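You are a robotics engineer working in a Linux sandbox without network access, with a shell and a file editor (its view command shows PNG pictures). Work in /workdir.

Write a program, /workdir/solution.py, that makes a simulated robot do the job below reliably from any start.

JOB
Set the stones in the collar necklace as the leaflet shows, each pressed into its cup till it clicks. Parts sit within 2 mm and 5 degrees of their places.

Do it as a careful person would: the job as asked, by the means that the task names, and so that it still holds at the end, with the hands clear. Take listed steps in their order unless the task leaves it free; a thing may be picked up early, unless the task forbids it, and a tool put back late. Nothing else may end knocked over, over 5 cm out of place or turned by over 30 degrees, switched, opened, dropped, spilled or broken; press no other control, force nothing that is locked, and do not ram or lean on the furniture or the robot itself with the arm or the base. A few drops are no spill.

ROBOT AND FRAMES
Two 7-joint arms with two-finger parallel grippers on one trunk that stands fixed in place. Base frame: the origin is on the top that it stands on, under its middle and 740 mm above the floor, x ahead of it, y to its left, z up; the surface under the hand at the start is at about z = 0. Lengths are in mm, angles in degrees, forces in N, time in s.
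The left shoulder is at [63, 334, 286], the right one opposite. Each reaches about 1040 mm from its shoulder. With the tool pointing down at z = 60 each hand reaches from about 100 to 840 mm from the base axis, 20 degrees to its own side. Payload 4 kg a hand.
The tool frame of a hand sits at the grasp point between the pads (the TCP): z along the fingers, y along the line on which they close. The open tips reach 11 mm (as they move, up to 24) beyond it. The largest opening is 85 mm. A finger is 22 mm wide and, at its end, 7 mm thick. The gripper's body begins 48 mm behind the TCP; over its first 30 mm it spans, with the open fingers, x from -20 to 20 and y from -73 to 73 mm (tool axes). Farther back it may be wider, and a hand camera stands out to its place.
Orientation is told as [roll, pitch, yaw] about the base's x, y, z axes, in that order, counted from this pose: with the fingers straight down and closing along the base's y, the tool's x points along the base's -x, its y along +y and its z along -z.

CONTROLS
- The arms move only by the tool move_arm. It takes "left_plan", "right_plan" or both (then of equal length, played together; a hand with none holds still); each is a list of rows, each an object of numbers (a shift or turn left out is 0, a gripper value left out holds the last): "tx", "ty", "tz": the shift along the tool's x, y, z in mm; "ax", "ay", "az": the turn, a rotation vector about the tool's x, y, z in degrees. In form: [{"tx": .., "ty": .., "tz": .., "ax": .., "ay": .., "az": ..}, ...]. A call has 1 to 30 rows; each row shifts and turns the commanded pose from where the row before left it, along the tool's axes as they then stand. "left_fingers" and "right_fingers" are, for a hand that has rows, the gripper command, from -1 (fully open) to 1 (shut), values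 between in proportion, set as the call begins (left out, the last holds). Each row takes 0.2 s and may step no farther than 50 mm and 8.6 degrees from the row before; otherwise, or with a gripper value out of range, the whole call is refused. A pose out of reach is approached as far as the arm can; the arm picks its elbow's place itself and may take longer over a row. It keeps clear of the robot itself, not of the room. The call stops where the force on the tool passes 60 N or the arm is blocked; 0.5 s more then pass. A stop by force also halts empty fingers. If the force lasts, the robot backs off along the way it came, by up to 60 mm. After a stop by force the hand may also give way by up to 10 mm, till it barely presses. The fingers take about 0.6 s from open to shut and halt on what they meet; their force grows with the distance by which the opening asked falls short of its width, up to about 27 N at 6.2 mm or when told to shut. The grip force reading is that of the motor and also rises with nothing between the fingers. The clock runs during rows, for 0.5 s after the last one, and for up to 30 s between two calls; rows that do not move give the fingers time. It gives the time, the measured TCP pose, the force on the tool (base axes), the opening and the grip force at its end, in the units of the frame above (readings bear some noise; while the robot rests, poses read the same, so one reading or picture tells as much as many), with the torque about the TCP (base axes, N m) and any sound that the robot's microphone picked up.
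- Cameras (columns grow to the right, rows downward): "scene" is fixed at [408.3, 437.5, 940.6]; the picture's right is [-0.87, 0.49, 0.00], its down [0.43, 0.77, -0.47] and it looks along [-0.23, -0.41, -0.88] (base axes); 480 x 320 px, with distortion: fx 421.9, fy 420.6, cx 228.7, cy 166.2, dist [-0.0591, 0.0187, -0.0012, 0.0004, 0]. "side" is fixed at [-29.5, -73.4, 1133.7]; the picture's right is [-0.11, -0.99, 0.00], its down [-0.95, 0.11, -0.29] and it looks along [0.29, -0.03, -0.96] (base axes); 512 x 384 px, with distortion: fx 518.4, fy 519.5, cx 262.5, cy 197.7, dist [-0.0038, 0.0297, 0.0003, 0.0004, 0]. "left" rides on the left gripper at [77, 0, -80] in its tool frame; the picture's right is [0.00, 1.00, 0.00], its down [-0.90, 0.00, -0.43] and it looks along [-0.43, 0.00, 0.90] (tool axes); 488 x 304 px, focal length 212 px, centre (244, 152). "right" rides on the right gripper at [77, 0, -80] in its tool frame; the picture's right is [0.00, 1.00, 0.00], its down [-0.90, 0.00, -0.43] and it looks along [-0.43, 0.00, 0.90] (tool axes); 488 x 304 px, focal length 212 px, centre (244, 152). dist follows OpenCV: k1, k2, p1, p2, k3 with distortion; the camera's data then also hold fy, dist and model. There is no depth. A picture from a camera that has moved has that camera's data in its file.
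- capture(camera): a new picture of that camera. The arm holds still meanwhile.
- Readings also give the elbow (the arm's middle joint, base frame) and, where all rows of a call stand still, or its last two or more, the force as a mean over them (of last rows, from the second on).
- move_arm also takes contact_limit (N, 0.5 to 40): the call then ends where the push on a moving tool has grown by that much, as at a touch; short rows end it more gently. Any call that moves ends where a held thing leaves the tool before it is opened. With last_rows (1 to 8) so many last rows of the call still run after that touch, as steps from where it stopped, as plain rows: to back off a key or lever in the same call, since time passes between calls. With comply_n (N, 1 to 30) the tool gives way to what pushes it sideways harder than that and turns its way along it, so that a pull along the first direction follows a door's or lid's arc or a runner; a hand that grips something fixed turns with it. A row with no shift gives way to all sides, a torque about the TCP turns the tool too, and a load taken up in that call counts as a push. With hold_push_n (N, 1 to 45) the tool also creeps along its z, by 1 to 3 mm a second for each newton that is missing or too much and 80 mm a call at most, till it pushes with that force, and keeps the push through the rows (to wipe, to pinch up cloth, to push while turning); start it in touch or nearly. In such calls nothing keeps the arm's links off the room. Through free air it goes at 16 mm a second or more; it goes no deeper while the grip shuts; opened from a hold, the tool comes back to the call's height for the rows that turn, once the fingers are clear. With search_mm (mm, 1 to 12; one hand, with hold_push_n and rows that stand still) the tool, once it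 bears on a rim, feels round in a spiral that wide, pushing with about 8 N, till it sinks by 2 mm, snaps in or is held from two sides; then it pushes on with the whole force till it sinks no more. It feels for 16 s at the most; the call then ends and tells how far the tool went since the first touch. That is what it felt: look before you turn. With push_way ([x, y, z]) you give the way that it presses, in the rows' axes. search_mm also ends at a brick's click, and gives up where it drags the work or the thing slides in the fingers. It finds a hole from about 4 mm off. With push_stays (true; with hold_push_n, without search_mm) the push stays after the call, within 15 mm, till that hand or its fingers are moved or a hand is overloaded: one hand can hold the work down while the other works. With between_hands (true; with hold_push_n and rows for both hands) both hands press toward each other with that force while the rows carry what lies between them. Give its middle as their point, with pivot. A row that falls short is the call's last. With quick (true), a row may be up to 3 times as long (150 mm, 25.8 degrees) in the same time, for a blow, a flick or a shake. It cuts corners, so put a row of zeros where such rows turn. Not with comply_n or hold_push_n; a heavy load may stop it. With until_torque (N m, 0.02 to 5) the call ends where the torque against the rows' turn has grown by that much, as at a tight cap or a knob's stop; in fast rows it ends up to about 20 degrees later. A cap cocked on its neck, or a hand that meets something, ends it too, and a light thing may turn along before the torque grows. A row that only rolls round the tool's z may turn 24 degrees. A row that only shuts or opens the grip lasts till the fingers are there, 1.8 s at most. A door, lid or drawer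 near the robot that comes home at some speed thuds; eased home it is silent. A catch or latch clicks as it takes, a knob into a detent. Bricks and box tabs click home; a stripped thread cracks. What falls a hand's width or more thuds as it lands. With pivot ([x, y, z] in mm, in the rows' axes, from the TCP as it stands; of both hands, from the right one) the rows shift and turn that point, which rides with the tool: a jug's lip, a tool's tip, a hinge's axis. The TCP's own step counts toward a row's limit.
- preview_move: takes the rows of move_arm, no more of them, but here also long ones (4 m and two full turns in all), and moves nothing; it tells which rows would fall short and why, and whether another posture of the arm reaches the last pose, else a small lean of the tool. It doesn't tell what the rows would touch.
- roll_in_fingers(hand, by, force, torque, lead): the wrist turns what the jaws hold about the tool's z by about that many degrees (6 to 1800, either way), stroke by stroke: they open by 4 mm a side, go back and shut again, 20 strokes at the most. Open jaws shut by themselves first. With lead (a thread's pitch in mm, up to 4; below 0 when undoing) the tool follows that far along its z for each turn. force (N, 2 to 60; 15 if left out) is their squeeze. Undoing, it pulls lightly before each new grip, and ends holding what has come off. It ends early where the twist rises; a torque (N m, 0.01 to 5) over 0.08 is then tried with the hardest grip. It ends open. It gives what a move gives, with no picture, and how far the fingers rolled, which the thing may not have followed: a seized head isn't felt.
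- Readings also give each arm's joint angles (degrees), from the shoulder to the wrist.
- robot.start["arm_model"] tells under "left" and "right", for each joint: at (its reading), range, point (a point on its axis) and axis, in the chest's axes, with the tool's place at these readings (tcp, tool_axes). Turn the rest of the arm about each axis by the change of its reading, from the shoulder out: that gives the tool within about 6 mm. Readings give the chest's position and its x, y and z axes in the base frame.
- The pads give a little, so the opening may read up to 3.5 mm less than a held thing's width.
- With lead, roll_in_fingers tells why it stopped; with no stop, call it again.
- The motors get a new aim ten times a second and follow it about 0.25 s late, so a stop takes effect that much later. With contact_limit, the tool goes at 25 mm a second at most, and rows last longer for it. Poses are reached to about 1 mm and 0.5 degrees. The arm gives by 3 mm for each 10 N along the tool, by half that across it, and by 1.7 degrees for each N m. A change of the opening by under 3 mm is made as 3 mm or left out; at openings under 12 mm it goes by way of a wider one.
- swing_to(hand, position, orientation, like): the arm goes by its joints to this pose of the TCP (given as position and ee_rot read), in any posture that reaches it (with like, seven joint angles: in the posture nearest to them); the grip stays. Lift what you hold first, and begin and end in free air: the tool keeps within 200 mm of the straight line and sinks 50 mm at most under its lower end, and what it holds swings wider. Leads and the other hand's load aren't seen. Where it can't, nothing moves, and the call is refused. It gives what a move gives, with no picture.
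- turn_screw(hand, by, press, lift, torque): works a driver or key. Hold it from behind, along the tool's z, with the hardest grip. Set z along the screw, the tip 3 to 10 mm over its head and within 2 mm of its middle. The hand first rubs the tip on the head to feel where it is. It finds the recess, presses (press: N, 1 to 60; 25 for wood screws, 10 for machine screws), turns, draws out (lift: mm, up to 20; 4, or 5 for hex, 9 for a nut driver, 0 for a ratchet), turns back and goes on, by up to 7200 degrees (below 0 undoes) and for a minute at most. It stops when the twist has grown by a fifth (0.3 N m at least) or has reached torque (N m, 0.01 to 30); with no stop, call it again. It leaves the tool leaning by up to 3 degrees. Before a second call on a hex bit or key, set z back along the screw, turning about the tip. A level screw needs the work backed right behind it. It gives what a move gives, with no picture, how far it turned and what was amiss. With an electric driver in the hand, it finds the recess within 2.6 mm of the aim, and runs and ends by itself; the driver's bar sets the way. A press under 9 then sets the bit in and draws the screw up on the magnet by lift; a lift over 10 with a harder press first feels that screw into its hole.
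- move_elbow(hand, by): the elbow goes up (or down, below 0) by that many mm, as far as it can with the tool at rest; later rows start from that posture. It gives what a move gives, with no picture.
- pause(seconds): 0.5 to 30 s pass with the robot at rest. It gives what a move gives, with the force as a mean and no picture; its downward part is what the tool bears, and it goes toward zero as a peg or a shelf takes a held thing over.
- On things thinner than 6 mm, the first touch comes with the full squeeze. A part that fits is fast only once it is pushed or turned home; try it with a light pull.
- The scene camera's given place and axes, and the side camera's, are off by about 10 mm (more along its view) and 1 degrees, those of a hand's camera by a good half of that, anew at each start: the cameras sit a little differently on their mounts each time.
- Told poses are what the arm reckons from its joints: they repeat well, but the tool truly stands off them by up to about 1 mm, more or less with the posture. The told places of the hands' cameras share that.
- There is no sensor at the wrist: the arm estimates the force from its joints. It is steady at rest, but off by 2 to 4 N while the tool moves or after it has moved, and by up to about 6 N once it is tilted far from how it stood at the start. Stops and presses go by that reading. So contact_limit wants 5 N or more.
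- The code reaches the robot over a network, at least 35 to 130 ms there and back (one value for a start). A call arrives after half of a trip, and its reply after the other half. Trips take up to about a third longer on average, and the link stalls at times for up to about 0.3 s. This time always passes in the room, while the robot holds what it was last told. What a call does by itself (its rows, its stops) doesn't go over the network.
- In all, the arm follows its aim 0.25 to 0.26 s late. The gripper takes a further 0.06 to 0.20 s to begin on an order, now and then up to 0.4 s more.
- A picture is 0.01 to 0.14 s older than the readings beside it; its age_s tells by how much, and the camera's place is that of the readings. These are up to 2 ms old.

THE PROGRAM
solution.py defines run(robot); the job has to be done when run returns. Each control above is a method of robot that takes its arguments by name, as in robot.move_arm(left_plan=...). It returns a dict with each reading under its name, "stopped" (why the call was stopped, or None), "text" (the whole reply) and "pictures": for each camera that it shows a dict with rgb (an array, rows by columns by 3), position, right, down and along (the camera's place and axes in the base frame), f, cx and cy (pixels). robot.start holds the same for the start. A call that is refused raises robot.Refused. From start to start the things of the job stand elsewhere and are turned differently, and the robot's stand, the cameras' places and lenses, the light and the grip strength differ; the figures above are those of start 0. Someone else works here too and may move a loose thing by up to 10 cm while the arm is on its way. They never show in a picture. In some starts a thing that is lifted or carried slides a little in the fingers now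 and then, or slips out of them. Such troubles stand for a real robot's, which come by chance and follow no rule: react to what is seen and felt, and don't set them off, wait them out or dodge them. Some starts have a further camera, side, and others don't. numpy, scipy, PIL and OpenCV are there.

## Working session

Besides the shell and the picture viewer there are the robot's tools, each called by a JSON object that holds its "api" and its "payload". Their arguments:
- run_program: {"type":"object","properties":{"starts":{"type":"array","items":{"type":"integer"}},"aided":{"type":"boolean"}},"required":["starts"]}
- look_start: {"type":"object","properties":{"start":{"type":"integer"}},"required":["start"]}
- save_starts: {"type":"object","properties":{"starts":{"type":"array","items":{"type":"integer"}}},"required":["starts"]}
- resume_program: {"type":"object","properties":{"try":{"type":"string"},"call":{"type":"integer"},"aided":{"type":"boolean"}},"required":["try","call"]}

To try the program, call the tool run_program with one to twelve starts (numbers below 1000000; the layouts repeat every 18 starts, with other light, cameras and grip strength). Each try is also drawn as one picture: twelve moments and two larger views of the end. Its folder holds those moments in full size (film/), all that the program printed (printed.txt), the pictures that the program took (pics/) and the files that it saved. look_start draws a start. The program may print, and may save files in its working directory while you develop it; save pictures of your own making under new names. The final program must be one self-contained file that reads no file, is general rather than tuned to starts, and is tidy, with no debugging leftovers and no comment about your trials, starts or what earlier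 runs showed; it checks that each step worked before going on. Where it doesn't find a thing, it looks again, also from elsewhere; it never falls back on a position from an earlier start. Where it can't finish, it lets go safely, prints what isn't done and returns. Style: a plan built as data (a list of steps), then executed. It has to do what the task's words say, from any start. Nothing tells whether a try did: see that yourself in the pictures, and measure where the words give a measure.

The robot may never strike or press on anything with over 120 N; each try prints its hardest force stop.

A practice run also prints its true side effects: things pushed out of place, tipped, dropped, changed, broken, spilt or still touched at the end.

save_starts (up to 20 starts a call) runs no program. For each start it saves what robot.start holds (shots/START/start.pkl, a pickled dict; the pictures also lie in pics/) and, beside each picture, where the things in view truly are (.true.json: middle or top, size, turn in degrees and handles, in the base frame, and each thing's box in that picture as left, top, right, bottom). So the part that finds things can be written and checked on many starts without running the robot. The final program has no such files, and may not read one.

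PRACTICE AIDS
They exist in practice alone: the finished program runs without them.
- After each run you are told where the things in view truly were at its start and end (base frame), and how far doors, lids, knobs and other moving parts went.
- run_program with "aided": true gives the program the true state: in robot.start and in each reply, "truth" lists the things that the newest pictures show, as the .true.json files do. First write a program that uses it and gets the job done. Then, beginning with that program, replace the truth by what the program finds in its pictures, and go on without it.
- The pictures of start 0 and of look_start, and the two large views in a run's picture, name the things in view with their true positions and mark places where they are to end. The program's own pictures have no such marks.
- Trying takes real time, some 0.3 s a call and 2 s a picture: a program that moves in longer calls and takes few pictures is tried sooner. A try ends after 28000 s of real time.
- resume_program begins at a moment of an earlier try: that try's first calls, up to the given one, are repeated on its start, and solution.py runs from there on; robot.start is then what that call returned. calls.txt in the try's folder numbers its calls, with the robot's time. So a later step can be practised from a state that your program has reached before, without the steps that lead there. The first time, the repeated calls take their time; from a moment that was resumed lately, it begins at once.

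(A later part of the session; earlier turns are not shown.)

{"api": "run_program", "payload": {"starts": [22,23,24,25,26,28,29,30,32,33,34,35], "aided": true}}

```text
start 22: the program ran to its end; ended at 662 s after 467 calls; force stops 0; side effects: none; picture: runs/020_start22/film.png
truly, at the start (base frame, mm): pearl stone middle [226.0, 17.0, 16.0], turned -129.0 degrees; round stone middle [94.0, -232.0, 6.0], turned 128.0 degrees; pearl stone middle [190.0, 89.0, 7.0], turned 95.0 degrees; round stone middle [136.0, -268.0, 6.0], turned -137.0 degrees; pearl stone middle [144.0, 31.0, 6.0], turned 85.0 degrees; round stone middle [233.0, -429.0, 16.0], turned -31.0 degrees; pearl stone middle [248.0, 274.0, 6.0], turned 81.0 degrees; oval stone middle [158.0, -7.0, 6.0], turned 8.0 degrees; square stone middle [337.0, 231.0, 16.0], turned 139.0 degrees; oval stone middle [287.0, -377.0, 16.0], turned -124.0 degrees; oval stone middle [287.0, -429.0, 16.0], turned -131.0 degrees; square stone middle [228.0, 203.0, 16.0], turned 106.0 degrees; oval stone middle [233.0, -377.0, 16.0], turned -145.0 degrees; hexagon stone middle [337.0, 144.0, 16.0], turned 23.0 degrees; teardrop stone middle [288.0, -273.0, 16.0], turned -88.0 degrees; necklace leaflet middle [616.0, -119.0, 133.0], turned -86.0 degrees
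truly, at the end (base frame, mm): pearl stone middle [334.0, -149.0, 30.0], turned -124.0 degrees; round stone middle [350.0, -174.0, 30.0], turned 59.0 degrees; pearl stone middle [375.0, -191.0, 30.0], turned -77.0 degrees; round stone middle [328.0, -120.0, 30.0], turned -60.0 degrees; pearl stone middle [334.0, -91.0, 30.0], turned 130.0 degrees; round stone middle [350.0, -66.0, 30.0], turned -91.0 degrees; pearl stone middle [374.0, -49.0, 30.0], turned 50.0 degrees; oval stone middle [301.0, -140.0, 30.0], turned 90.0 degrees; square stone middle [316.0, -62.0, 30.0], turned -180.0 degrees; oval stone middle [301.0, -100.0, 30.0], turned -90.0 degrees; oval stone middle [345.0, -32.0, 30.0], turned -90.0 degrees; square stone middle [316.0, -178.0, 30.0], turned 90.0 degrees; oval stone middle [345.0, -208.0, 30.0], turned 91.0 degrees; hexagon stone middle [272.0, -120.0, 30.0], turned -30.0 degrees; teardrop stone middle [236.0, -120.0, 30.0], turned -90.0 degrees; collar necklace middle [345.0, -120.0, 25.0], turned -90.0 degrees
All stones are set.

start 23: the program ran to its end; ended at 673 s after 466 calls; force stops 0; side effects: none; picture: runs/020_start23/film.png
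truly, at the start (base frame, mm): pearl stone middle [179.0, 272.0, 6.0], turned 133.0 degrees; round stone middle [47.0, -245.0, 6.0], turned 92.0 degrees; pearl stone middle [217.0, 204.0, 16.0], turned -177.0 degrees; round stone middle [88.0, -232.0, 6.0], turned 140.0 degrees; pearl stone middle [139.0, 40.0, 6.0], turned 167.0 degrees; round stone middle [183.0, -429.0, 16.0], turned -31.0 degrees; pearl stone middle [252.0, 240.0, 6.0], turned -141.0 degrees; oval stone middle [89.0, 52.0, 6.0], turned 3.0 degrees; square stone middle [87.0, 123.0, 6.0], turned 118.0 degrees; oval stone middle [237.0, -377.0, 16.0], turned -124.0 degrees; oval stone middle [237.0, -429.0, 16.0], turned -131.0 degrees; square stone middle [144.0, 223.0, 6.0], turned 15.0 degrees; oval stone middle [183.0, -377.0, 16.0], turned -145.0 degrees; hexagon stone middle [200.0, 19.0, 16.0], turned -144.0 degrees; teardrop stone middle [238.0, -273.0, 16.0], turned -88.0 degrees; necklace leaflet middle [570.0, -7.0, 133.0], turned -87.0 degrees
truly, at the end (base frame, mm): pearl stone middle [323.0, -46.0, 30.0], turned 102.0 degrees; round stone middle [299.0, -172.0, 30.0], turned -28.0 degrees; pearl stone middle [283.0, -88.0, 30.0], turned 144.0 degrees; round stone middle [277.0, -117.0, 30.0], turned -177.0 degrees; pearl stone middle [283.0, -147.0, 30.0], turned 170.0 degrees; round stone middle [299.0, -63.0, 30.0], turned -60.0 degrees; pearl stone middle [323.0, -189.0, 30.0], turned -173.0 degrees; oval stone middle [250.0, -138.0, 30.0], turned -90.0 degrees; square stone middle [265.0, -176.0, 30.0], turned 1.0 degrees; oval stone middle [250.0, -97.0, 30.0], turned -89.0 degrees; oval stone middle [294.0, -30.0, 30.0], turned 90.0 degrees; square stone middle [265.0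, -59.0, 30.0], turned 1.0 degrees; oval stone middle [294.0, -205.0, 30.0], turned -90.0 degrees; hexagon stone middle [221.0, -117.0, 30.0], turned -90.0 degrees; teardrop stone middle [185.0, -117.0, 30.0], turned -90.0 degrees; collar necklace middle [294.0, -117.0, 25.0], turned -90.0 degrees
All stones are set.

start 24: the program ran to its end; ended at 606 s after 460 calls; force stops 0; side effects: none; picture: runs/020_start24/film.png
truly, at the start (base frame, mm): pearl stone middle [221.0, 181.0, 16.0], turned -176.0 degrees; round stone middle [153.0, -303.0, 6.0], turned -63.0 degrees; pearl stone middle [139.0, 107.0, 6.0], turned 87.0 degrees; round stone middle [127.0, -255.0, 6.0], turned -45.0 degrees; pearl stone middle [298.0, 258.0, 6.0], turned -146.0 degrees; round stone middle [233.0, -429.0, 16.0], turned -31.0 degrees; pearl stone middle [170.0, 156.0, 6.0], turned -35.0 degrees; oval stone middle [157.0, 21.0, 6.0], turned 165.0 degrees; square stone middle [136.0, 258.0, 6.0], turned -152.0 degrees; oval stone middle [287.0, -377.0, 16.0], turned -124.0 degrees; oval stone middle [287.0, -429.0, 16.0], turned -131.0 degrees; square stone middle [149.0, 70.0, 6.0], turned -50.0 degrees; oval stone middle [233.0, -377.0, 16.0], turned -145.0 degrees; hexagon stone middle [196.0, 226.0, 11.0], turned 86.0 degrees; teardrop stone middle [288.0, -273.0, 16.0], turned -88.0 degrees; necklace leaflet middle [614.0, -151.0, 133.0], turned -89.0 degrees
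truly, at the end (base frame, mm): pearl stone middle [374.0, -189.0, 30.0], turned 144.0 degrees; round stone middle [350.0, -172.0, 30.0], turned -90.0 degrees; pearl stone middle [333.0, -147.0, 30.0], turned 30.0 degrees; round stone middle [328.0, -118.0, 30.0], turned 180.0 degrees; pearl stone middle [374.0, -47.0, 30.0], turned -162.0 degrees; round stone middle [349.0, -64.0, 30.0], turned -91.0 degrees; pearl stone middle [333.0, -89.0, 30.0], turned -82.0 degrees; oval stone middle [301.0, -139.0, 30.0], turned 89.0 degrees; square stone middle [316.0, -60.0, 30.0], turned 179.0 degrees; oval stone middle [301.0, -98.0, 30.0], turned -91.0 degrees; oval stone middle [344.0, -31.0, 30.0], turned -89.0 degrees; square stone middle [316.0, -176.0, 30.0], turned -90.0 degrees; oval stone middle [344.0, -206.0, 30.0], turned 91.0 degrees; hexagon stone middle [272.0, -118.0, 30.0], turned 90.0 degrees; teardrop stone middle [235.0, -118.0, 30.0], turned -90.0 degrees; collar necklace middle [344.0, -118.0, 25.0], turned -90.0 degrees
All stones are set.

start 25: the program ran to its end; ended at 656 s after 469 calls; force stops 0; side effects: none; picture: runs/020_start25/film.png
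truly, at the start (base frame, mm): pearl stone middle [169.0, 83.0, 6.0], turned -156.0 degrees; round stone middle [166.0, -264.0, 6.0], turned -128.0 degrees; pearl stone middle [137.0, 119.0, 6.0], turned 14.0 degrees; round stone middle [258.0, -317.0, 16.0], turned 90.0 degrees; pearl stone middle [186.0, 164.0, 6.0], turned 173.0 degrees; round stone middle [233.0, -429.0, 16.0], turned -31.0 degrees; pearl stone middle [192.0, 298.0, 6.0], turned -114.0 degrees; oval stone middle [271.0, 228.0, 16.0], turned 34.0 degrees; square stone middle [324.0, 142.0, 16.0], turned 42.0 degrees; oval stone middle [287.0, -377.0, 16.0], turned -124.0 degrees; oval stone middle [287.0, -429.0, 16.0], turned -131.0 degrees; square stone middle [248.0, 181.0, 16.0], turned -7.0 degrees; oval stone middle [233.0, -377.0, 16.0], turned -145.0 degrees; hexagon stone middle [325.0, 216.0, 16.0], turned 94.0 degrees; teardrop stone middle [288.0, -273.0, 16.0], turned -88.0 degrees; polishing cloth middle [368.0, -625.0, 18.0], its own corners [[276.0, -570.0, 11.0], [274.0, -638.0, 8.0], [445.0, -659.0, 1.0], [460.0, -559.0, 2.0]], 27% lying open
truly, at the end (base frame, mm): pearl stone middle [335.0, -148.0, 30.0], turned 158.0 degrees; round stone middle [351.0, -65.0, 30.0], turned -88.0 degrees; pearl stone middle [335.0, -90.0, 30.0], turned -16.0 degrees; round stone middle [329.0, -119.0, 30.0], turned 90.0 degrees; pearl stone middle [375.0, -190.0, 30.0], turned 128.0 degrees; round stone middle [351.0, -173.0, 30.0], turned -1.0 degrees; pearl stone middle [375.0, -48.0, 30.0], turned -143.0 degrees; oval stone middle [302.0, -139.0, 30.0], turned 91.0 degrees; square stone middle [317.0, -177.0, 30.0], turned 90.0 degrees; oval stone middle [302.0, -98.0, 30.0],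 turned -92.0 degrees; oval stone middle [346.0, -31.0, 30.0], turned -92.0 degrees; square stone middle [317.0, -61.0, 30.0], turned 0.0 degrees; oval stone middle [345.0, -207.0, 30.0], turned 91.0 degrees; hexagon stone middle [273.0, -119.0, 30.0], turned 29.0 degrees; teardrop stone middle [237.0, -119.0, 30.0], turned -90.0 degrees; collar necklace middle [346.0, -119.0, 25.0], turned -90.0 degrees
All stones are set.

start 26: the program ran to its end; ended at 571 s after 410 calls; force stops 0; side effects: none; picture: runs/020_start26/film.png
truly, at the start (base frame, mm): pearl stone middle [196.0, 271.0, 7.0], turned -9.0 degrees; round stone middle [169.0, -321.0, 6.0], turned -174.0 degrees; pearl stone middle [334.0, 129.0, 16.0], turned 168.0 degrees; round stone middle [88.0, -247.0, 6.0], turned 78.0 degrees; pearl stone middle [258.0, 273.0, 6.0], turned 33.0 degrees; round stone middle [233.0, -429.0, 16.0], turned -31.0 degrees; pearl stone middle [151.0, 238.0, 6.0], turned 11.0 degrees; oval stone middle [278.0, 229.0, 16.0], turned 35.0 degrees; square stone middle [277.0, 21.0, 16.0], turned -130.0 degrees; oval stone middle [287.0, -377.0, 16.0], turned -124.0 degrees; oval stone middle [287.0, -429.0, 16.0], turned -131.0 degrees; square stone middle [159.0, 96.0, 6.0], turned 167.0 degrees; oval stone middle [233.0, -377.0, 16.0], turned -145.0 degrees; hexagon stone middle [222.0, 283.0, 6.0], turned 9.0 degrees; teardrop stone middle [288.0, -273.0, 16.0], turned -88.0 degrees; necklace leaflet middle [614.0, -90.0, 133.0], turned -85.0 degrees
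truly, at the end (base frame, mm): pearl stone middle [323.0, 167.0, 17.0], turned 0.0 degrees; round stone middle [169.0, -321.0, 6.0], turned -174.0 degrees; pearl stone middle [333.0, -147.0, 30.0], turned 139.0 degrees; round stone middle [88.0, -247.0, 6.0], turned 78.0 degrees; round stone middle [233.0, -429.0, 16.0], turned -31.0 degrees; pearl stone middle [333.0, -89.0, 30.0], turned -20.0 degrees; oval stone middle [278.0, 229.0, 16.0], turned 35.0 degrees; square stone middle [277.0, 21.0, 16.0], turned -130.0 degrees; oval stone middle [287.0, -377.0, 16.0], turned -124.0 degrees; oval stone middle [287.0, -429.0, 16.0], turned -131.0 degrees; square stone middle [159.0, 96.0, 6.0], turned 167.0 degrees; oval stone middle [233.0, -377.0, 16.0], turned -145.0 degrees; hexagon stone middle [222.0, 283.0, 6.0], turned 9.0 degrees; teardrop stone middle [288.0, -273.0, 16.0], turned -88.0 degrees; collar necklace middle [344.0, -118.0, 25.0], turned -90.0 degrees; setting block middle [343.0, -118.0, 18.0], turned -90.0 degrees
Stopped: a pearl stone couldn't be set.
Not done: step 2 pearl, step 3 round, step 3 round, step 3 round, step 4 oval, step 4 oval, step 4 oval, step 4 oval, step 5 square, step 5 square, step 6 teardrop, step 6 hexagon.

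start 28: the program ran to its end; ended at 774 s after 568 calls; force stops 0; side effects: none; picture: runs/020_start28/film.png
truly, at the start (base frame, mm): pearl stone middle [293.0, 268.0, 6.0], turned 139.0 degrees; round stone middle [81.0, -256.0, 6.0], turned -146.0 degrees; pearl stone middle [151.0, 242.0, 6.0], turned 8.0 degrees; round stone middle [157.0, -333.0, 6.0], turned -114.0 degrees; pearl stone middle [269.0, 229.0, 16.0], turned 35.0 degrees; round stone middle [233.0, -429.0, 16.0], turned -31.0 degrees; pearl stone middle [169.0, 72.0, 7.0], turned -85.0 degrees; oval stone middle [135.0, 63.0, 6.0], turned 19.0 degrees; square stone middle [193.0, 272.0, 6.0], turned -4.0 degrees; oval stone middle [287.0, -377.0, 16.0], turned -124.0 degrees; oval stone middle [287.0, -429.0, 16.0], turned -131.0 degrees; square stone middle [324.0, 186.0, 16.0], turned -86.0 degrees; oval stone middle [233.0, -377.0, 16.0], turned -145.0 degrees; hexagon stone middle [160.0, 149.0, 6.0], turned 30.0 degrees; teardrop stone middle [288.0, -273.0, 16.0], turned -88.0 degrees; polishing cloth middle [368.0, -625.0, 18.0], its own corners [[276.0, -570.0, 11.0], [274.0, -638.0, 8.0], [445.0, -659.0, 1.0], [460.0, -559.0, 2.0]], 27% lying open
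truly, at the end (base frame, mm): pearl stone middle [377.0, -190.0, 30.0], turned 95.0 degrees; round stone middle [352.0, -173.0, 30.0], turned 91.0 degrees; pearl stone middle [336.0, -148.0, 30.0], turned -31.0 degrees; round stone middle [330.0, -119.0, 30.0], turned 122.0 degrees; pearl stone middle [336.0, -90.0, 30.0], turned 0.0 degrees; round stone middle [352.0, -65.0, 30.0], turned -91.0 degrees; pearl stone middle [376.0, -47.0, 30.0], turned -71.0 degrees; oval stone middle [303.0, -139.0, 30.0], turned -90.0 degrees; square stone middle [318.0, -61.0, 30.0], turned -90.0 degrees; oval stone middle [303.0, -99.0, 30.0], turned -91.0 degrees; oval stone middle [346.0, -31.0, 30.0], turned -90.0 degrees; square stone middle [319.0, -177.0, 30.0], turned -90.0 degrees; oval stone middle [347.0, -206.0, 30.0], turned 91.0 degrees; hexagon stone middle [274.0, -119.0, 30.0], turned -30.0 degrees; teardrop stone middle [238.0, -119.0, 30.0], turned -89.0 degrees; collar necklace middle [347.0, -119.0, 25.0], turned -90.0 degrees
All stones are set.

start 29: the program ran to its end; ended at 621 s after 449 calls; force stops 0; side effects: none; picture: runs/020_start29/film.png
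truly, at the start (base frame, mm): pearl stone middle [133.0, 149.0, 6.0], turned 89.0 degrees; round stone middle [278.0, -324.0, 16.0], turned 67.0 degrees; pearl stone middle [152.0, -10.0, 6.0], turned 154.0 degrees; round stone middle [150.0, -281.0, 6.0], turned -49.0 degrees; pearl stone middle [246.0, 56.0, 16.0], turned 25.0 degrees; round stone middle [233.0, -429.0, 16.0], turned -31.0 degrees; pearl stone middle [156.0, 33.0, 6.0], turned 129.0 degrees; oval stone middle [171.0, 164.0, 6.0], turned 31.0 degrees; square stone middle [163.0, 273.0, 6.0], turned -61.0 degrees; oval stone middle [287.0, -377.0, 16.0], turned -124.0 degrees; oval stone middle [287.0, -429.0, 16.0], turned -131.0 degrees; square stone middle [167.0, 84.0, 6.0], turned -53.0 degrees; oval stone middle [233.0, -377.0, 16.0], turned -145.0 degrees; hexagon stone middle [266.0, 256.0, 6.0], turned -13.0 degrees; teardrop stone middle [288.0, -273.0, 16.0], turned -88.0 degrees; collar necklace middle [344.0, -118.0, 25.0], turned -90.0 degrees
truly, at the end (base frame, mm): pearl stone middle [375.0, -50.0, 30.0], turned 58.0 degrees; round stone middle [328.0, -121.0, 30.0], turned 92.0 degrees; pearl stone middle [334.0, -150.0, 30.0], turned 168.0 degrees; round stone middle [350.0, -175.0, 30.0], turned -83.0 degrees; pearl stone middle [334.0, -92.0, 30.0], turned 9.0 degrees; round stone middle [350.0, -67.0, 30.0], turned -90.0 degrees; pearl stone middle [375.0, -192.0, 30.0], turned 132.0 degrees; oval stone middle [301.0, -141.0, 30.0], turned -89.0 degrees; square stone middle [317.0, -63.0, 30.0], turned -91.0 degrees; oval stone middle [301.0, -101.0, 30.0], turned -92.0 degrees; oval stone middle [345.0, -33.0, 30.0], turned -90.0 degrees; square stone middle [317.0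, -179.0, 30.0], turned -90.0 degrees; oval stone middle [345.0, -209.0, 30.0], turned 91.0 degrees; hexagon stone middle [272.0, -121.0, 30.0], turned -90.0 degrees; teardrop stone middle [236.0, -121.0, 30.0], turned -91.0 degrees; collar necklace middle [345.0, -121.0, 25.0], turned -90.0 degrees
All stones are set.

start 30: the program ran to its end; ended at 654 s after 510 calls; force stops 0; side effects: none; picture: runs/020_start30/film.png
truly, at the start (base frame, mm): pearl stone middle [196.0, 274.0, 6.0], turned -10.0 degrees; round stone middle [183.0, -325.0, 16.0], turned -119.0 degrees; pearl stone middle [245.0, 276.0, 6.0], turned 121.0 degrees; round stone middle [117.0, -233.0, 6.0], turned 0.0 degrees; pearl stone middle [260.0, 129.0, 16.0], turned 52.0 degrees; round stone middle [183.0, -429.0, 16.0], turned -31.0 degrees; pearl stone middle [143.0, 291.0, 6.0], turned -58.0 degrees; oval stone middle [220.0, 29.0, 16.0], turned 51.0 degrees; square stone middle [186.0, 230.0, 16.0], turned 103.0 degrees; oval stone middle [237.0, -377.0, 16.0], turned -124.0 degrees; oval stone middle [237.0, -429.0, 16.0], turned -131.0 degrees; square stone middle [121.0, 69.0, 6.0], turned 106.0 degrees; oval stone middle [183.0, -377.0, 16.0], turned -145.0 degrees; hexagon stone middle [112.0, 21.0, 6.0], turned -143.0 degrees; teardrop stone middle [238.0, -273.0, 16.0], turned -88.0 degrees; necklace leaflet middle [563.0, -99.0, 133.0], turned -93.0 degrees
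truly, at the end (base frame, mm): pearl stone middle [324.0, -190.0, 30.0], turned -57.0 degrees; round stone middle [300.0, -173.0, 30.0], turned -149.0 degrees; pearl stone middle [284.0, -90.0, 30.0], turned 89.0 degrees; round stone middle [278.0, -119.0, 30.0], turned -88.0 degrees; pearl stone middle [284.0, -148.0, 30.0], turned 28.0 degrees; round stone middle [300.0, -65.0, 30.0], turned -59.0 degrees; pearl stone middle [324.0, -47.0, 30.0], turned -90.0 degrees; oval stone middle [251.0, -139.0, 30.0], turned 91.0 degrees; square stone middle [266.0, -61.0, 30.0], turned 0.0 degrees; oval stone middle [251.0, -98.0, 30.0], turned -91.0 degrees; oval stone middle [294.0, -31.0, 30.0], turned 91.0 degrees; square stone middle [266.0, -177.0, 30.0], turned 0.0 degrees; oval stone middle [295.0, -206.0, 30.0], turned -90.0 degrees; hexagon stone middle [222.0, -119.0, 30.0], turned -150.0 degrees; teardrop stone middle [186.0, -119.0, 30.0], turned -90.0 degrees; collar necklace middle [295.0, -119.0, 25.0], turned -90.0 degrees
All stones are set.

start 32: the program ran to its end; ended at 598 s after 457 calls; force stops 0; side effects: none; picture: runs/020_start32/film.png
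truly, at the start (base frame, mm): pearl stone middle [189.0, 30.0, 7.0], turned -95.0 degrees; round stone middle [133.0, -222.0, 6.0], turned 132.0 degrees; pearl stone middle [224.0, 129.0, 16.0], turned 71.0 degrees; round stone middle [264.0, -327.0, 16.0], turned -173.0 degrees; pearl stone middle [168.0, 223.0, 6.0], turned -139.0 degrees; round stone middle [233.0, -429.0, 16.0], turned -31.0 degrees; pearl stone middle [268.0, 83.0, 16.0], turned -176.0 degrees; oval stone middle [228.0, 292.0, 6.0], turned 169.0 degrees; square stone middle [265.0, 117.0, 16.0], turned -166.0 degrees; oval stone middle [287.0, -377.0, 16.0], turned -124.0 degrees; oval stone middle [287.0, -429.0, 16.0], turned -131.0 degrees; square stone middle [159.0, -2.0, 6.0], turned -150.0 degrees; oval stone middle [233.0, -377.0, 16.0], turned -145.0 degrees; hexagon stone middle [149.0, 149.0, 6.0], turned -87.0 degrees; teardrop stone middle [288.0, -273.0, 16.0], turned -88.0 degrees; polishing cloth middle [368.0, -625.0, 18.0], its own corners [[276.0, -570.0, 11.0], [274.0, -638.0, 8.0], [445.0, -659.0, 1.0], [460.0, -559.0, 2.0]], 27% lying open
truly, at the end (base frame, mm): pearl stone middle [375.0, -47.0, 30.0], turned -64.0 degrees; round stone middle [329.0, -119.0, 30.0], turned -152.0 degrees; pearl stone middle [334.0, -89.0, 30.0], turned 37.0 degrees; round stone middle [351.0, -173.0, 30.0], turned -126.0 degrees; pearl stone middle [375.0, -190.0, 30.0], turned 161.0 degrees; round stone middle [350.0, -64.0, 30.0], turned -91.0 degrees; pearl stone middle [334.0, -148.0, 30.0], turned 151.0 degrees; oval stone middle [345.0, -31.0, 30.0], turned 89.0 degrees; square stone middle [317.0, -177.0, 30.0], turned 180.0 degrees; oval stone middle [302.0, -139.0,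 30.0], turned -89.0 degrees; oval stone middle [345.0, -206.0, 30.0], turned -89.0 degrees; square stone middle [317.0, -60.0, 30.0], turned -180.0 degrees; oval stone middle [302.0, -98.0, 30.0], turned -90.0 degrees; hexagon stone middle [273.0, -119.0, 30.0], turned -149.0 degrees; teardrop stone middle [236.0, -119.0, 30.0], turned -90.0 degrees; collar necklace middle [345.0, -119.0, 25.0], turned -90.0 degrees
All stones are set.

start 33: the program ran to its end; ended at 835 s after 589 calls; force stops 0; side effects: none; picture: runs/020_start33/film.png
truly, at the start (base frame, mm): pearl stone middle [130.0, 92.0, 6.0], turned 78.0 degrees; round stone middle [107.0, -241.0, 6.0], turned -33.0 degrees; pearl stone middle [122.0, 139.0, 6.0], turned 177.0 degrees; round stone middle [13.0, -241.0, 6.0], turned -164.0 degrees; pearl stone middle [191.0, 264.0, 7.0], turned 177.0 degrees; pearl stone middle [120.0, 192.0, 6.0], turned -98.0 degrees; oval stone middle [157.0, 196.0, 16.0], turned -124.0 degrees; square stone middle [280.0, 111.0, 16.0], turned 5.0 degrees; oval stone middle [237.0, -377.0, 16.0], turned -124.0 degrees; oval stone middle [237.0, -429.0, 16.0], turned -131.0 degrees; square stone middle [230.0, 184.0, 16.0], turned 163.0 degrees; oval stone middle [183.0, -377.0, 16.0], turned -145.0 degrees; hexagon stone middle [269.0, 228.0, 16.0], turned 164.0 degrees; teardrop stone middle [238.0, -273.0, 16.0], turned -88.0 degrees; polishing cloth middle [318.0, -625.0, 18.0], its own corners [[226.0, -570.0, 11.0], [224.0, -638.0, 8.0], [395.0, -659.0, 1.0], [410.0, -559.0, 2.0]], 27% lying open; necklace leaflet middle [575.0, -230.0, 133.0], turned -89.0 degrees
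truly, at the end (base frame, mm): pearl stone middle [326.0, -186.0, 30.0], turned -20.0 degrees; round stone middle [280.0, -115.0, 30.0], turned 24.0 degrees; pearl stone middle [286.0, -85.0, 30.0], turned 136.0 degrees; round stone middle [302.0, -169.0, 30.0], turned 1.0 degrees; pearl stone middle [327.0, -44.0, 30.0], turned -47.0 degrees; round stone middle [302.0, -61.0, 30.0], turned -60.0 degrees; pearl stone middle [286.0, -144.0, 30.0], turned -145.0 degrees; oval stone middle [253.0, -135.0, 30.0], turned -89.0 degrees; square stone middle [268.0, -173.0, 30.0], turned -90.0 degrees; oval stone middle [253.0, -94.0, 30.0], turned -90.0 degrees; oval stone middle [297.0, -27.0, 30.0], turned 90.0 degrees; square stone middle [269.0, -56.0, 30.0], turned 180.0 degrees; oval stone middle [297.0, -202.0, 30.0], turned -89.0 degrees; hexagon stone middle [224.0, -115.0, 30.0], turned 149.0 degrees; teardrop stone middle [188.0, -114.0, 30.0], turned -90.0 degrees; collar necklace middle [297.0, -115.0, 25.0], turned -90.0 degrees
All stones are set.

start 34: the program ran to its end; ended at 618 s after 439 calls; force stops 0; side effects: none; picture: runs/020_start34/film.png
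truly, at the start (base frame, mm): pearl stone middle [230.0, 149.0, 16.0], turned 22.0 degrees; round stone middle [99.0, -249.0, 6.0], turned 150.0 degrees; pearl stone middle [329.0, 225.0, 16.0], turned -33.0 degrees; round stone middle [232.0, -304.0, 16.0], turned 166.0 degrees; pearl stone middle [323.0, 263.0, 6.0], turned 51.0 degrees; round stone middle [233.0, -429.0, 16.0], turned -31.0 degrees; pearl stone middle [160.0, 252.0, 6.0], turned 108.0 degrees; oval stone middle [179.0, 154.0, 6.0], turned 36.0 degrees; square stone middle [145.0, 24.0, 6.0], turned 107.0 degrees; oval stone middle [287.0, -377.0, 16.0], turned -124.0 degrees; oval stone middle [287.0, -429.0, 16.0], turned -131.0 degrees; square stone middle [144.0, 80.0, 6.0], turned 66.0 degrees; oval stone middle [233.0, -377.0, 16.0], turned -145.0 degrees; hexagon stone middle [207.0, 23.0, 16.0], turned 66.0 degrees; teardrop stone middle [288.0, -273.0, 16.0], turned -88.0 degrees; necklace leaflet middle [610.0, -196.0, 133.0], turned -91.0 degrees
truly, at the end (base frame, mm): pearl stone middle [333.0, -87.0, 30.0], turned -8.0 degrees; round stone middle [349.0, -171.0, 30.0], turned 59.0 degrees; pearl stone middle [333.0, -146.0, 30.0], turned -75.0 degrees; round stone middle [327.0, -117.0, 30.0], turned -150.0 degrees; pearl stone middle [373.0, -188.0, 30.0], turned 8.0 degrees; round stone middle [349.0, -62.0, 30.0], turned -92.0 degrees; pearl stone middle [373.0, -45.0, 30.0], turned 78.0 degrees; oval stone middle [300.0, -137.0, 30.0], turned -89.0 degrees; square stone middle [315.0, -175.0, 30.0], turned 90.0 degrees; oval stone middle [300.0, -96.0, 30.0], turned -92.0 degrees; oval stone middle [344.0, -29.0, 30.0], turned -90.0 degrees; square stone middle [315.0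, -58.0, 30.0], turned 90.0 degrees; oval stone middle [343.0, -204.0, 30.0], turned 91.0 degrees; hexagon stone middle [271.0, -116.0, 30.0], turned 89.0 degrees; teardrop stone middle [235.0, -116.0, 30.0], turned -91.0 degrees; collar necklace middle [344.0, -117.0, 25.0], turned -90.0 degrees
All stones are set.

start 35: the program ran to its end; ended at 640 s after 483 calls; force stops 0; side effects: none; picture: runs/020_start35/film.png
truly, at the start (base frame, mm): pearl stone middle [335.0, 269.0, 6.0], turned -98.0 degrees; round stone middle [156.0, -326.0, 6.0], turned -17.0 degrees; pearl stone middle [326.0, 149.0, 16.0], turned -49.0 degrees; round stone middle [148.0, -273.0, 6.0], turned 26.0 degrees; pearl stone middle [236.0, 48.0, 16.0], turned -53.0 degrees; round stone middle [233.0, -429.0, 16.0], turned -31.0 degrees; pearl stone middle [161.0, 149.0, 6.0], turned 46.0 degrees; oval stone middle [150.0, 96.0, 6.0], turned 100.0 degrees; square stone middle [188.0, 272.0, 6.0], turned -22.0 degrees; oval stone middle [287.0, -377.0, 16.0], turned -124.0 degrees; oval stone middle [287.0, -429.0, 16.0], turned -131.0 degrees; square stone middle [319.0, 213.0, 16.0], turned -22.0 degrees; oval stone middle [233.0, -377.0, 16.0], turned -145.0 degrees; hexagon stone middle [173.0, 49.0, 6.0], turned -82.0 degrees; teardrop stone middle [288.0, -273.0, 16.0], turned -88.0 degrees; necklace leaflet middle [607.0, -160.0, 133.0], turned -89.0 degrees
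truly, at the end (base frame, mm): pearl stone middle [375.0, -47.0, 30.0], turned -132.0 degrees; round stone middle [351.0, -172.0, 30.0], turned -61.0 degrees; pearl stone middle [335.0, -89.0, 30.0], turned -83.0 degrees; round stone middle [329.0, -118.0, 30.0], turned 120.0 degrees; pearl stone middle [335.0, -147.0, 30.0], turned -56.0 degrees; round stone middle [351.0, -64.0, 30.0], turned -91.0 degrees; pearl stone middle [375.0, -189.0, 30.0], turned -14.0 degrees; oval stone middle [302.0, -138.0, 30.0], turned 90.0 degrees; square stone middle [317.0, -60.0, 30.0], turned 0.0 degrees; oval stone middle [302.0, -97.0, 30.0], turned -91.0 degrees; oval stone middle [346.0, -30.0, 30.0], turned -91.0 degrees; square stone middle [317.0, -176.0, 30.0], turned 0.0 degrees; oval stone middle [346.0, -206.0, 30.0], turned 91.0 degrees; hexagon stone middle [273.0, -118.0, 30.0], turned -90.0 degrees; teardrop stone middle [237.0, -118.0, 30.0], turned -90.0 degrees; collar necklace middle [346.0, -118.0, 25.0], turned -90.0 degrees
All stones are set.
```

```bash
cd /workdir; awk '{n=substr($1,2)+0} n>=120 && n<=290' runs/020_start26/dbg.txt | cut -c1-200; for s in 22 23 24 25 28 29 30 32 33 34 35; do echo == $s; grep -E "PRINT|HEARD|stray" runs/020_start$s/dbg.txt | grep -v "All stones" | cut -c1-150; done
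```

```text
#122   fit None 1 (pearl [196.9 272.2 6.76] 90.00 -6.07 0.23) T:pear [196.0, 271.0, 7.0] y-9.0 t90
#125   fit None 2 (pearl [196.9 272.1 6.76] 90.00 -6.73 0.17) T:pear [196.0, 271.0, 7.0] y-9.0 t90
#125   plan turn () 0
#125   plan shift () 0
#125   plan rescue ((r 1.80 0 103) (r 1.80 0 92) (r 2.10 0 113) (r 2.30 0 123) (r 2.50 20 273) (r 2.50 -20 93)) 14
#128   fit pearl 3 (pearl [196.7 271.6 6.76] 90.00 -6.88 0.17) T:pear [196.0, 271.0, 7.0] y-9.0 t90
#128   plan turn () 0
#128   plan shift () 0
#128   plan rescue ((r 0.80 0 92) (r 0.80 0 103) (r 1.30 0 113) (r 2.10 -20 103) (r 2.10 0 82) (r 2.10 -20 93)) 15
#132   took [0.07 -0.13 -0.22] gap 12.00 12.42 held [4.80 -5.88 19.4] pitch -0.00 0.00 (80.90 57.50 6.90 66.90 -6.90 55.90 -83.00)
#135   put [0.72 0.43 -0.62] [-0.20 -2.10 2.20] (64.60 50.40 3.70 81.40 -3.80 48.40 -59.80)
#140   fit pearl 1 (pearl [322.9 167.8 16.8] 90.00 0.22 0.26) T:pear [323.0, 167.0, 17.0] y0.0 t90
#143   fit pearl 2 (pearl [322.9 168.0 16.8] 90.00 0.06 0.25) T:pear [323.0, 167.0, 17.0] y0.0 t90
#143   plan turn ((r 5.00 -15 28) (l 5.30 -15 123) (r 5.40 -20 28) (r 5.70 -10 28) (l 5.90 -20 123) (l 6.00 -5 123)) 15
#147 PRINT Step 2, pearl: the stone doesn't lie as it did; trying again.
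#151   fit pearl 1 (pearl [258.6 273.3 5.20] 0.00 3.39 0.10) T:pear [258.0, 273.0, 6.0] y33.0 t0
#151   plan set ((r 3.00 0 67) (r 3.10 0 97) (r 3.20 0 127) (r 3.70 0 247) (r 3.80 0 277) (r 4.00 10 67)) 16
#154 PRINT Step 2, pearl: the stone doesn't lie as it did; trying again.
#158   searched [240.0 270.0 10.0] 207 12
#161   fit pearl 1 (pearl [258.3 273.4 5.20] 0.00 3.21 0.09) T:pear [258.0, 273.0, 6.0] y33.0 t0
#161   plan set ((r 3.00 0 66) (r 3.10 0 96) (r 3.20 0 126) (r 3.70 0 246) (r 3.80 0 276) (r 4.00 10 67)) 15
#164 PRINT Step 2, pearl: the stone doesn't lie as it did; trying again.
#165    no way [635.0 71.8 88.0 66.4 -0.00 0.00 0.00] [647.9 103.2 66.0 102.0 -0.00 15.0 0.00]
#165    no way [635.0 71.8 88.0 66.4 -0.00 0.00 0.00] [681.2 103.3 66.0 81.9 -0.00 15.0 0.00]
#165    no way [635.0 71.8 88.0 66.4 -0.00 0.00 0.00] [621.6 101.5 66.0 123.8 0.00 28.0 -0.00]
#165    no way [635.0 71.8 88.0 66.4 -0.00 0.00 0.00] [643.5 105.3 66.0 100.0 -0.00 28.0 0.00]
#165    no way [635.0 71.8 88.0 66.4 -0.00 0.00 0.00] [574.4 101.2 66.0 144.0 0.00 28.0 -0.00]
#171   searched [122.0 226.0 10.0] 205 15
#171    no way [533.4 87.1 152.2 126.6 0.00 -0.00 0.00] [692.6 100.7 66.0 100.7 0.00 28.0 -0.00]
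#180   searched [232.7 255.5 10.0] 178 12
#183   fit pearl 1 (pearl [258.6 273.0 5.20] 0.00 3.26 0.04) T:pear [258.0, 273.0, 6.0] y33.0 t0
#183   plan set ((r 3.00 0 126) (r 3.10 0 96) (r 3.20 0 66) (r 3.40 0 246) (r 3.60 0 276) (r 3.70 0 217)) 16
#186   fit pearl 2 (pearl [258.8 273.5 5.20] 0.00 -146.44 0.11) T:pear [258.0, 273.0, 6.0] y33.0 t0
#186   plan set ((r 2.40 0 127) (r 3.00 0 97) (r 3.20 0 67) (r 3.40 0 247) (r 3.40 10 127) (r 3.50 0 277)) 15
#190   took [-0.53 -0.14 0.45] gap 13.60 13.52 held [-0.00 -0.00 26.7] pitch 0.00 0.00 (72.00 59.80 0.20 61.10 0.20 58.90 -53.50)
#193   hover cup [0.17 -0.21 0.00] true ([-0.59 0.07 21.0] 0) [0.55 -0.00 21.1]
#194   above [-0.92 -0.24 5.80]
#195   seat (0 0 0) [-0.54 -0.14 -0.00] [-0.60 -0.10 10.6]
#200   top [0.36 -0.35 0.10] [-1.00 -0.90 10.5] 0.00
#201    press [-0.69 -0.23 -5.71] [0.14 0.35 -1.20] [-2.00 -0.10 14.2] (snap)
#202 CUP pearl [28.8 -71.2 27.0]
#205   fit None 1 (pearl [323.2 167.6 16.8] 90.00 0.29 0.24) T:pear [323.0, 167.0, 17.0] y0.0 t90
#208   fit None 2 (pearl [323.2 167.8 16.8] 90.00 0.40 0.27) T:pear [323.0, 167.0, 17.0] y0.0 t90
#208   plan turn ((r 4.20 -15 29) (r 4.60 -20 29) (r 4.80 -10 29) (l 5.30 -15 123) (r 5.60 -25 29) (r 5.80 0 29)) 15
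#211 PRINT Step 2, pearl: the stone doesn't lie as it did; trying again.
#215   searched [320.0 150.0 10.0] 186 11
#218   fit pearl 1 (pearl [322.8 168.0 16.8] 90.00 0.04 0.27) T:pear [323.0, 167.0, 17.0] y0.0 t90
#221   fit pearl 2 (pearl [322.7 167.2 16.8] 90.00 0.55 0.21) T:pear [323.0, 167.0, 17.0] y0.0 t90
#221   plan turn ((r 4.80 -15 29) (r 5.20 -20 29) (l 5.30 -15 124) (r 5.50 -10 29) (r 5.80 32 209) (l 5.90 -20 124)) 15
#224 PRINT Step 2, pearl: the stone doesn't lie as it did; trying again.
#228   searched [320.0 150.0 10.0] 186 11
#231   fit pearl 1 (pearl [322.9 168.1 16.8] 90.00 0.20 0.30) T:pear [323.0, 167.0, 17.0] y0.0 t90
#234   fit pearl 2 (pearl [322.8 167.1 16.8] 90.00 0.42 0.23) T:pear [323.0, 167.0, 17.0] y0.0 t90
#234   plan turn ((r 4.70 -15 29) (r 5.10 -20 29) (l 5.30 -15 124) (r 5.40 -10 29) (r 5.60 32 209) (l 5.90 -20 124)) 15
#237 PRINT Step 2, pearl: the stone doesn't lie as it did; trying again.
#241   searched [320.0 150.0 10.0] 186 11
#244   fit pearl 1 (pearl [322.9 168.1 16.8] 90.00 1.18 0.28) T:pear [323.0, 167.0, 17.0] y0.0 t90
#247   fit pearl 2 (pearl [323.2 167.3 16.8] 90.00 1.79 0.23) T:pear [323.0, 167.0, 17.0] y0.0 t90
#247   plan turn ((r 4.60 -15 30) (r 5.00 -20 30) (r 5.20 -10 30) (l 5.30 -15 125) (r 5.50 32 210) (r 5.90 27 210)) 15
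#250 PRINT Step 2, pearl: the stone doesn't lie as it did; trying again.
#254   searched [320.0 150.0 10.0] 186 11
#257   fit pearl 1 (pearl [322.9 168.0 16.8] 90.00 0.29 0.26) T:pear [323.0, 167.0, 17.0] y0.0 t90
#260   fit pearl 2 (pearl [322.5 167.5 16.8] 90.00 -0.62 0.21) T:pear [323.0, 167.0, 17.0] y0.0 t90
#260   plan turn ((r 4.90 -15 28) (r 5.30 -20 28) (l 5.30 -15 123) (r 5.60 -10 28) (r 5.90 32 208) (l 5.90 -20 123)) 15
#263 PRINT Step 2, pearl: the stone doesn't lie as it did; trying again.
#267   searched [320.0 150.0 10.0] 186 11
#270   fit pearl 1 (pearl [322.7 167.9 16.8] 90.00 0.67 0.28) T:pear [323.0, 167.0, 17.0] y0.0 t90
#273   fit pearl 2 (pearl [323.0 167.7 16.8] 90.00 0.73 0.22) T:pear [323.0, 167.0, 17.0] y0.0 t90
#273   plan turn ((r 4.80 -15 29) (r 5.20 -20 29) (l 5.30 -15 124) (r 5.50 -10 29) (r 5.80 32 209) (l 5.90 -20 124)) 15
#276 PRINT Step 2, pearl: the stone doesn't lie as it did; trying again.
#280   searched [320.0 150.0 10.0] 185 11
#283   fit pearl 1 (pearl [322.7 168.0 16.8] 90.00 0.26 0.28) T:pear [323.0, 167.0, 17.0] y0.0 t90
#286   fit pearl 2 (pearl [322.9 167.4 16.8] 90.00 0.34 0.21) T:pear [323.0, 167.0, 17.0] y0.0 t90
#286   plan turn ((r 4.90 -15 29) (r 5.30 -20 29) (l 5.30 -15 123) (r 5.50 -10 29) (r 5.80 32 209) (l 5.90 -20 124)) 15
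#289 PRINT Step 2, pearl: the stone doesn't lie as it did; trying again.
== 22
== 23
#312 PRINT Step 4, oval: stopped in row 27 (left hand): the arm was blocked (arm near the robot's body); the commanded pose is now the measured one; t
== 24
== 25
#188 PRINT Step 3, round: the stone doesn't sink into its cup; trying again.
== 28
#78 PRINT Step 2, pearl: the stone doesn't lie as it did; trying again.
#179 PRINT Step 2, pearl: the stone doesn't lie as it did; trying again.
#192 PRINT Step 2, pearl: the stone doesn't lie as it did; trying again.
#412 PRINT Step 4, oval: the stone doesn't lie as it did; trying again.
#496 PRINT Step 6, teardrop: stopped in row 5 (left hand): the held thing left the tool; the commanded pose is now the measured one; trying again.
== 29
== 30
#134 PRINT Step 2, pearl: the stone doesn't lie as it did; trying again.
#148 PRINT Step 2, pearl: the stone doesn't lie as it did; trying again.
#162 PRINT Step 2, pearl: the stone doesn't lie as it did; trying again.
#198 PRINT Step 2, pearl: the stone doesn't lie as it did; trying again.
#289 PRINT Step 3, round: stopped in row 9 (left hand): the arm was blocked (arm near the robot's body); the commanded pose is now the measured one; t
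== 32
#329 PRINT Step 4, oval: there is no way to take the oval stone; trying again.
== 33
#199 PRINT Step 2, pearl: the stone doesn't lie as it did; trying again.
#212 PRINT Step 2, pearl: the stone doesn't lie as it did; trying again.
#225 PRINT Step 2, pearl: the stone doesn't lie as it did; trying again.
#241 PRINT Step 2, pearl: the stone doesn't lie as it did; trying again.
== 34
== 35
#387 PRINT Step 5, square: stopped in row 11 (right hand): the held thing left the tool; the commanded pose is now the measured one; trying again.
#403 PRINT Step 5, square: stopped in row 6 (right hand): the held thing left the tool; the commanded pose is now the measured one; trying again.
```

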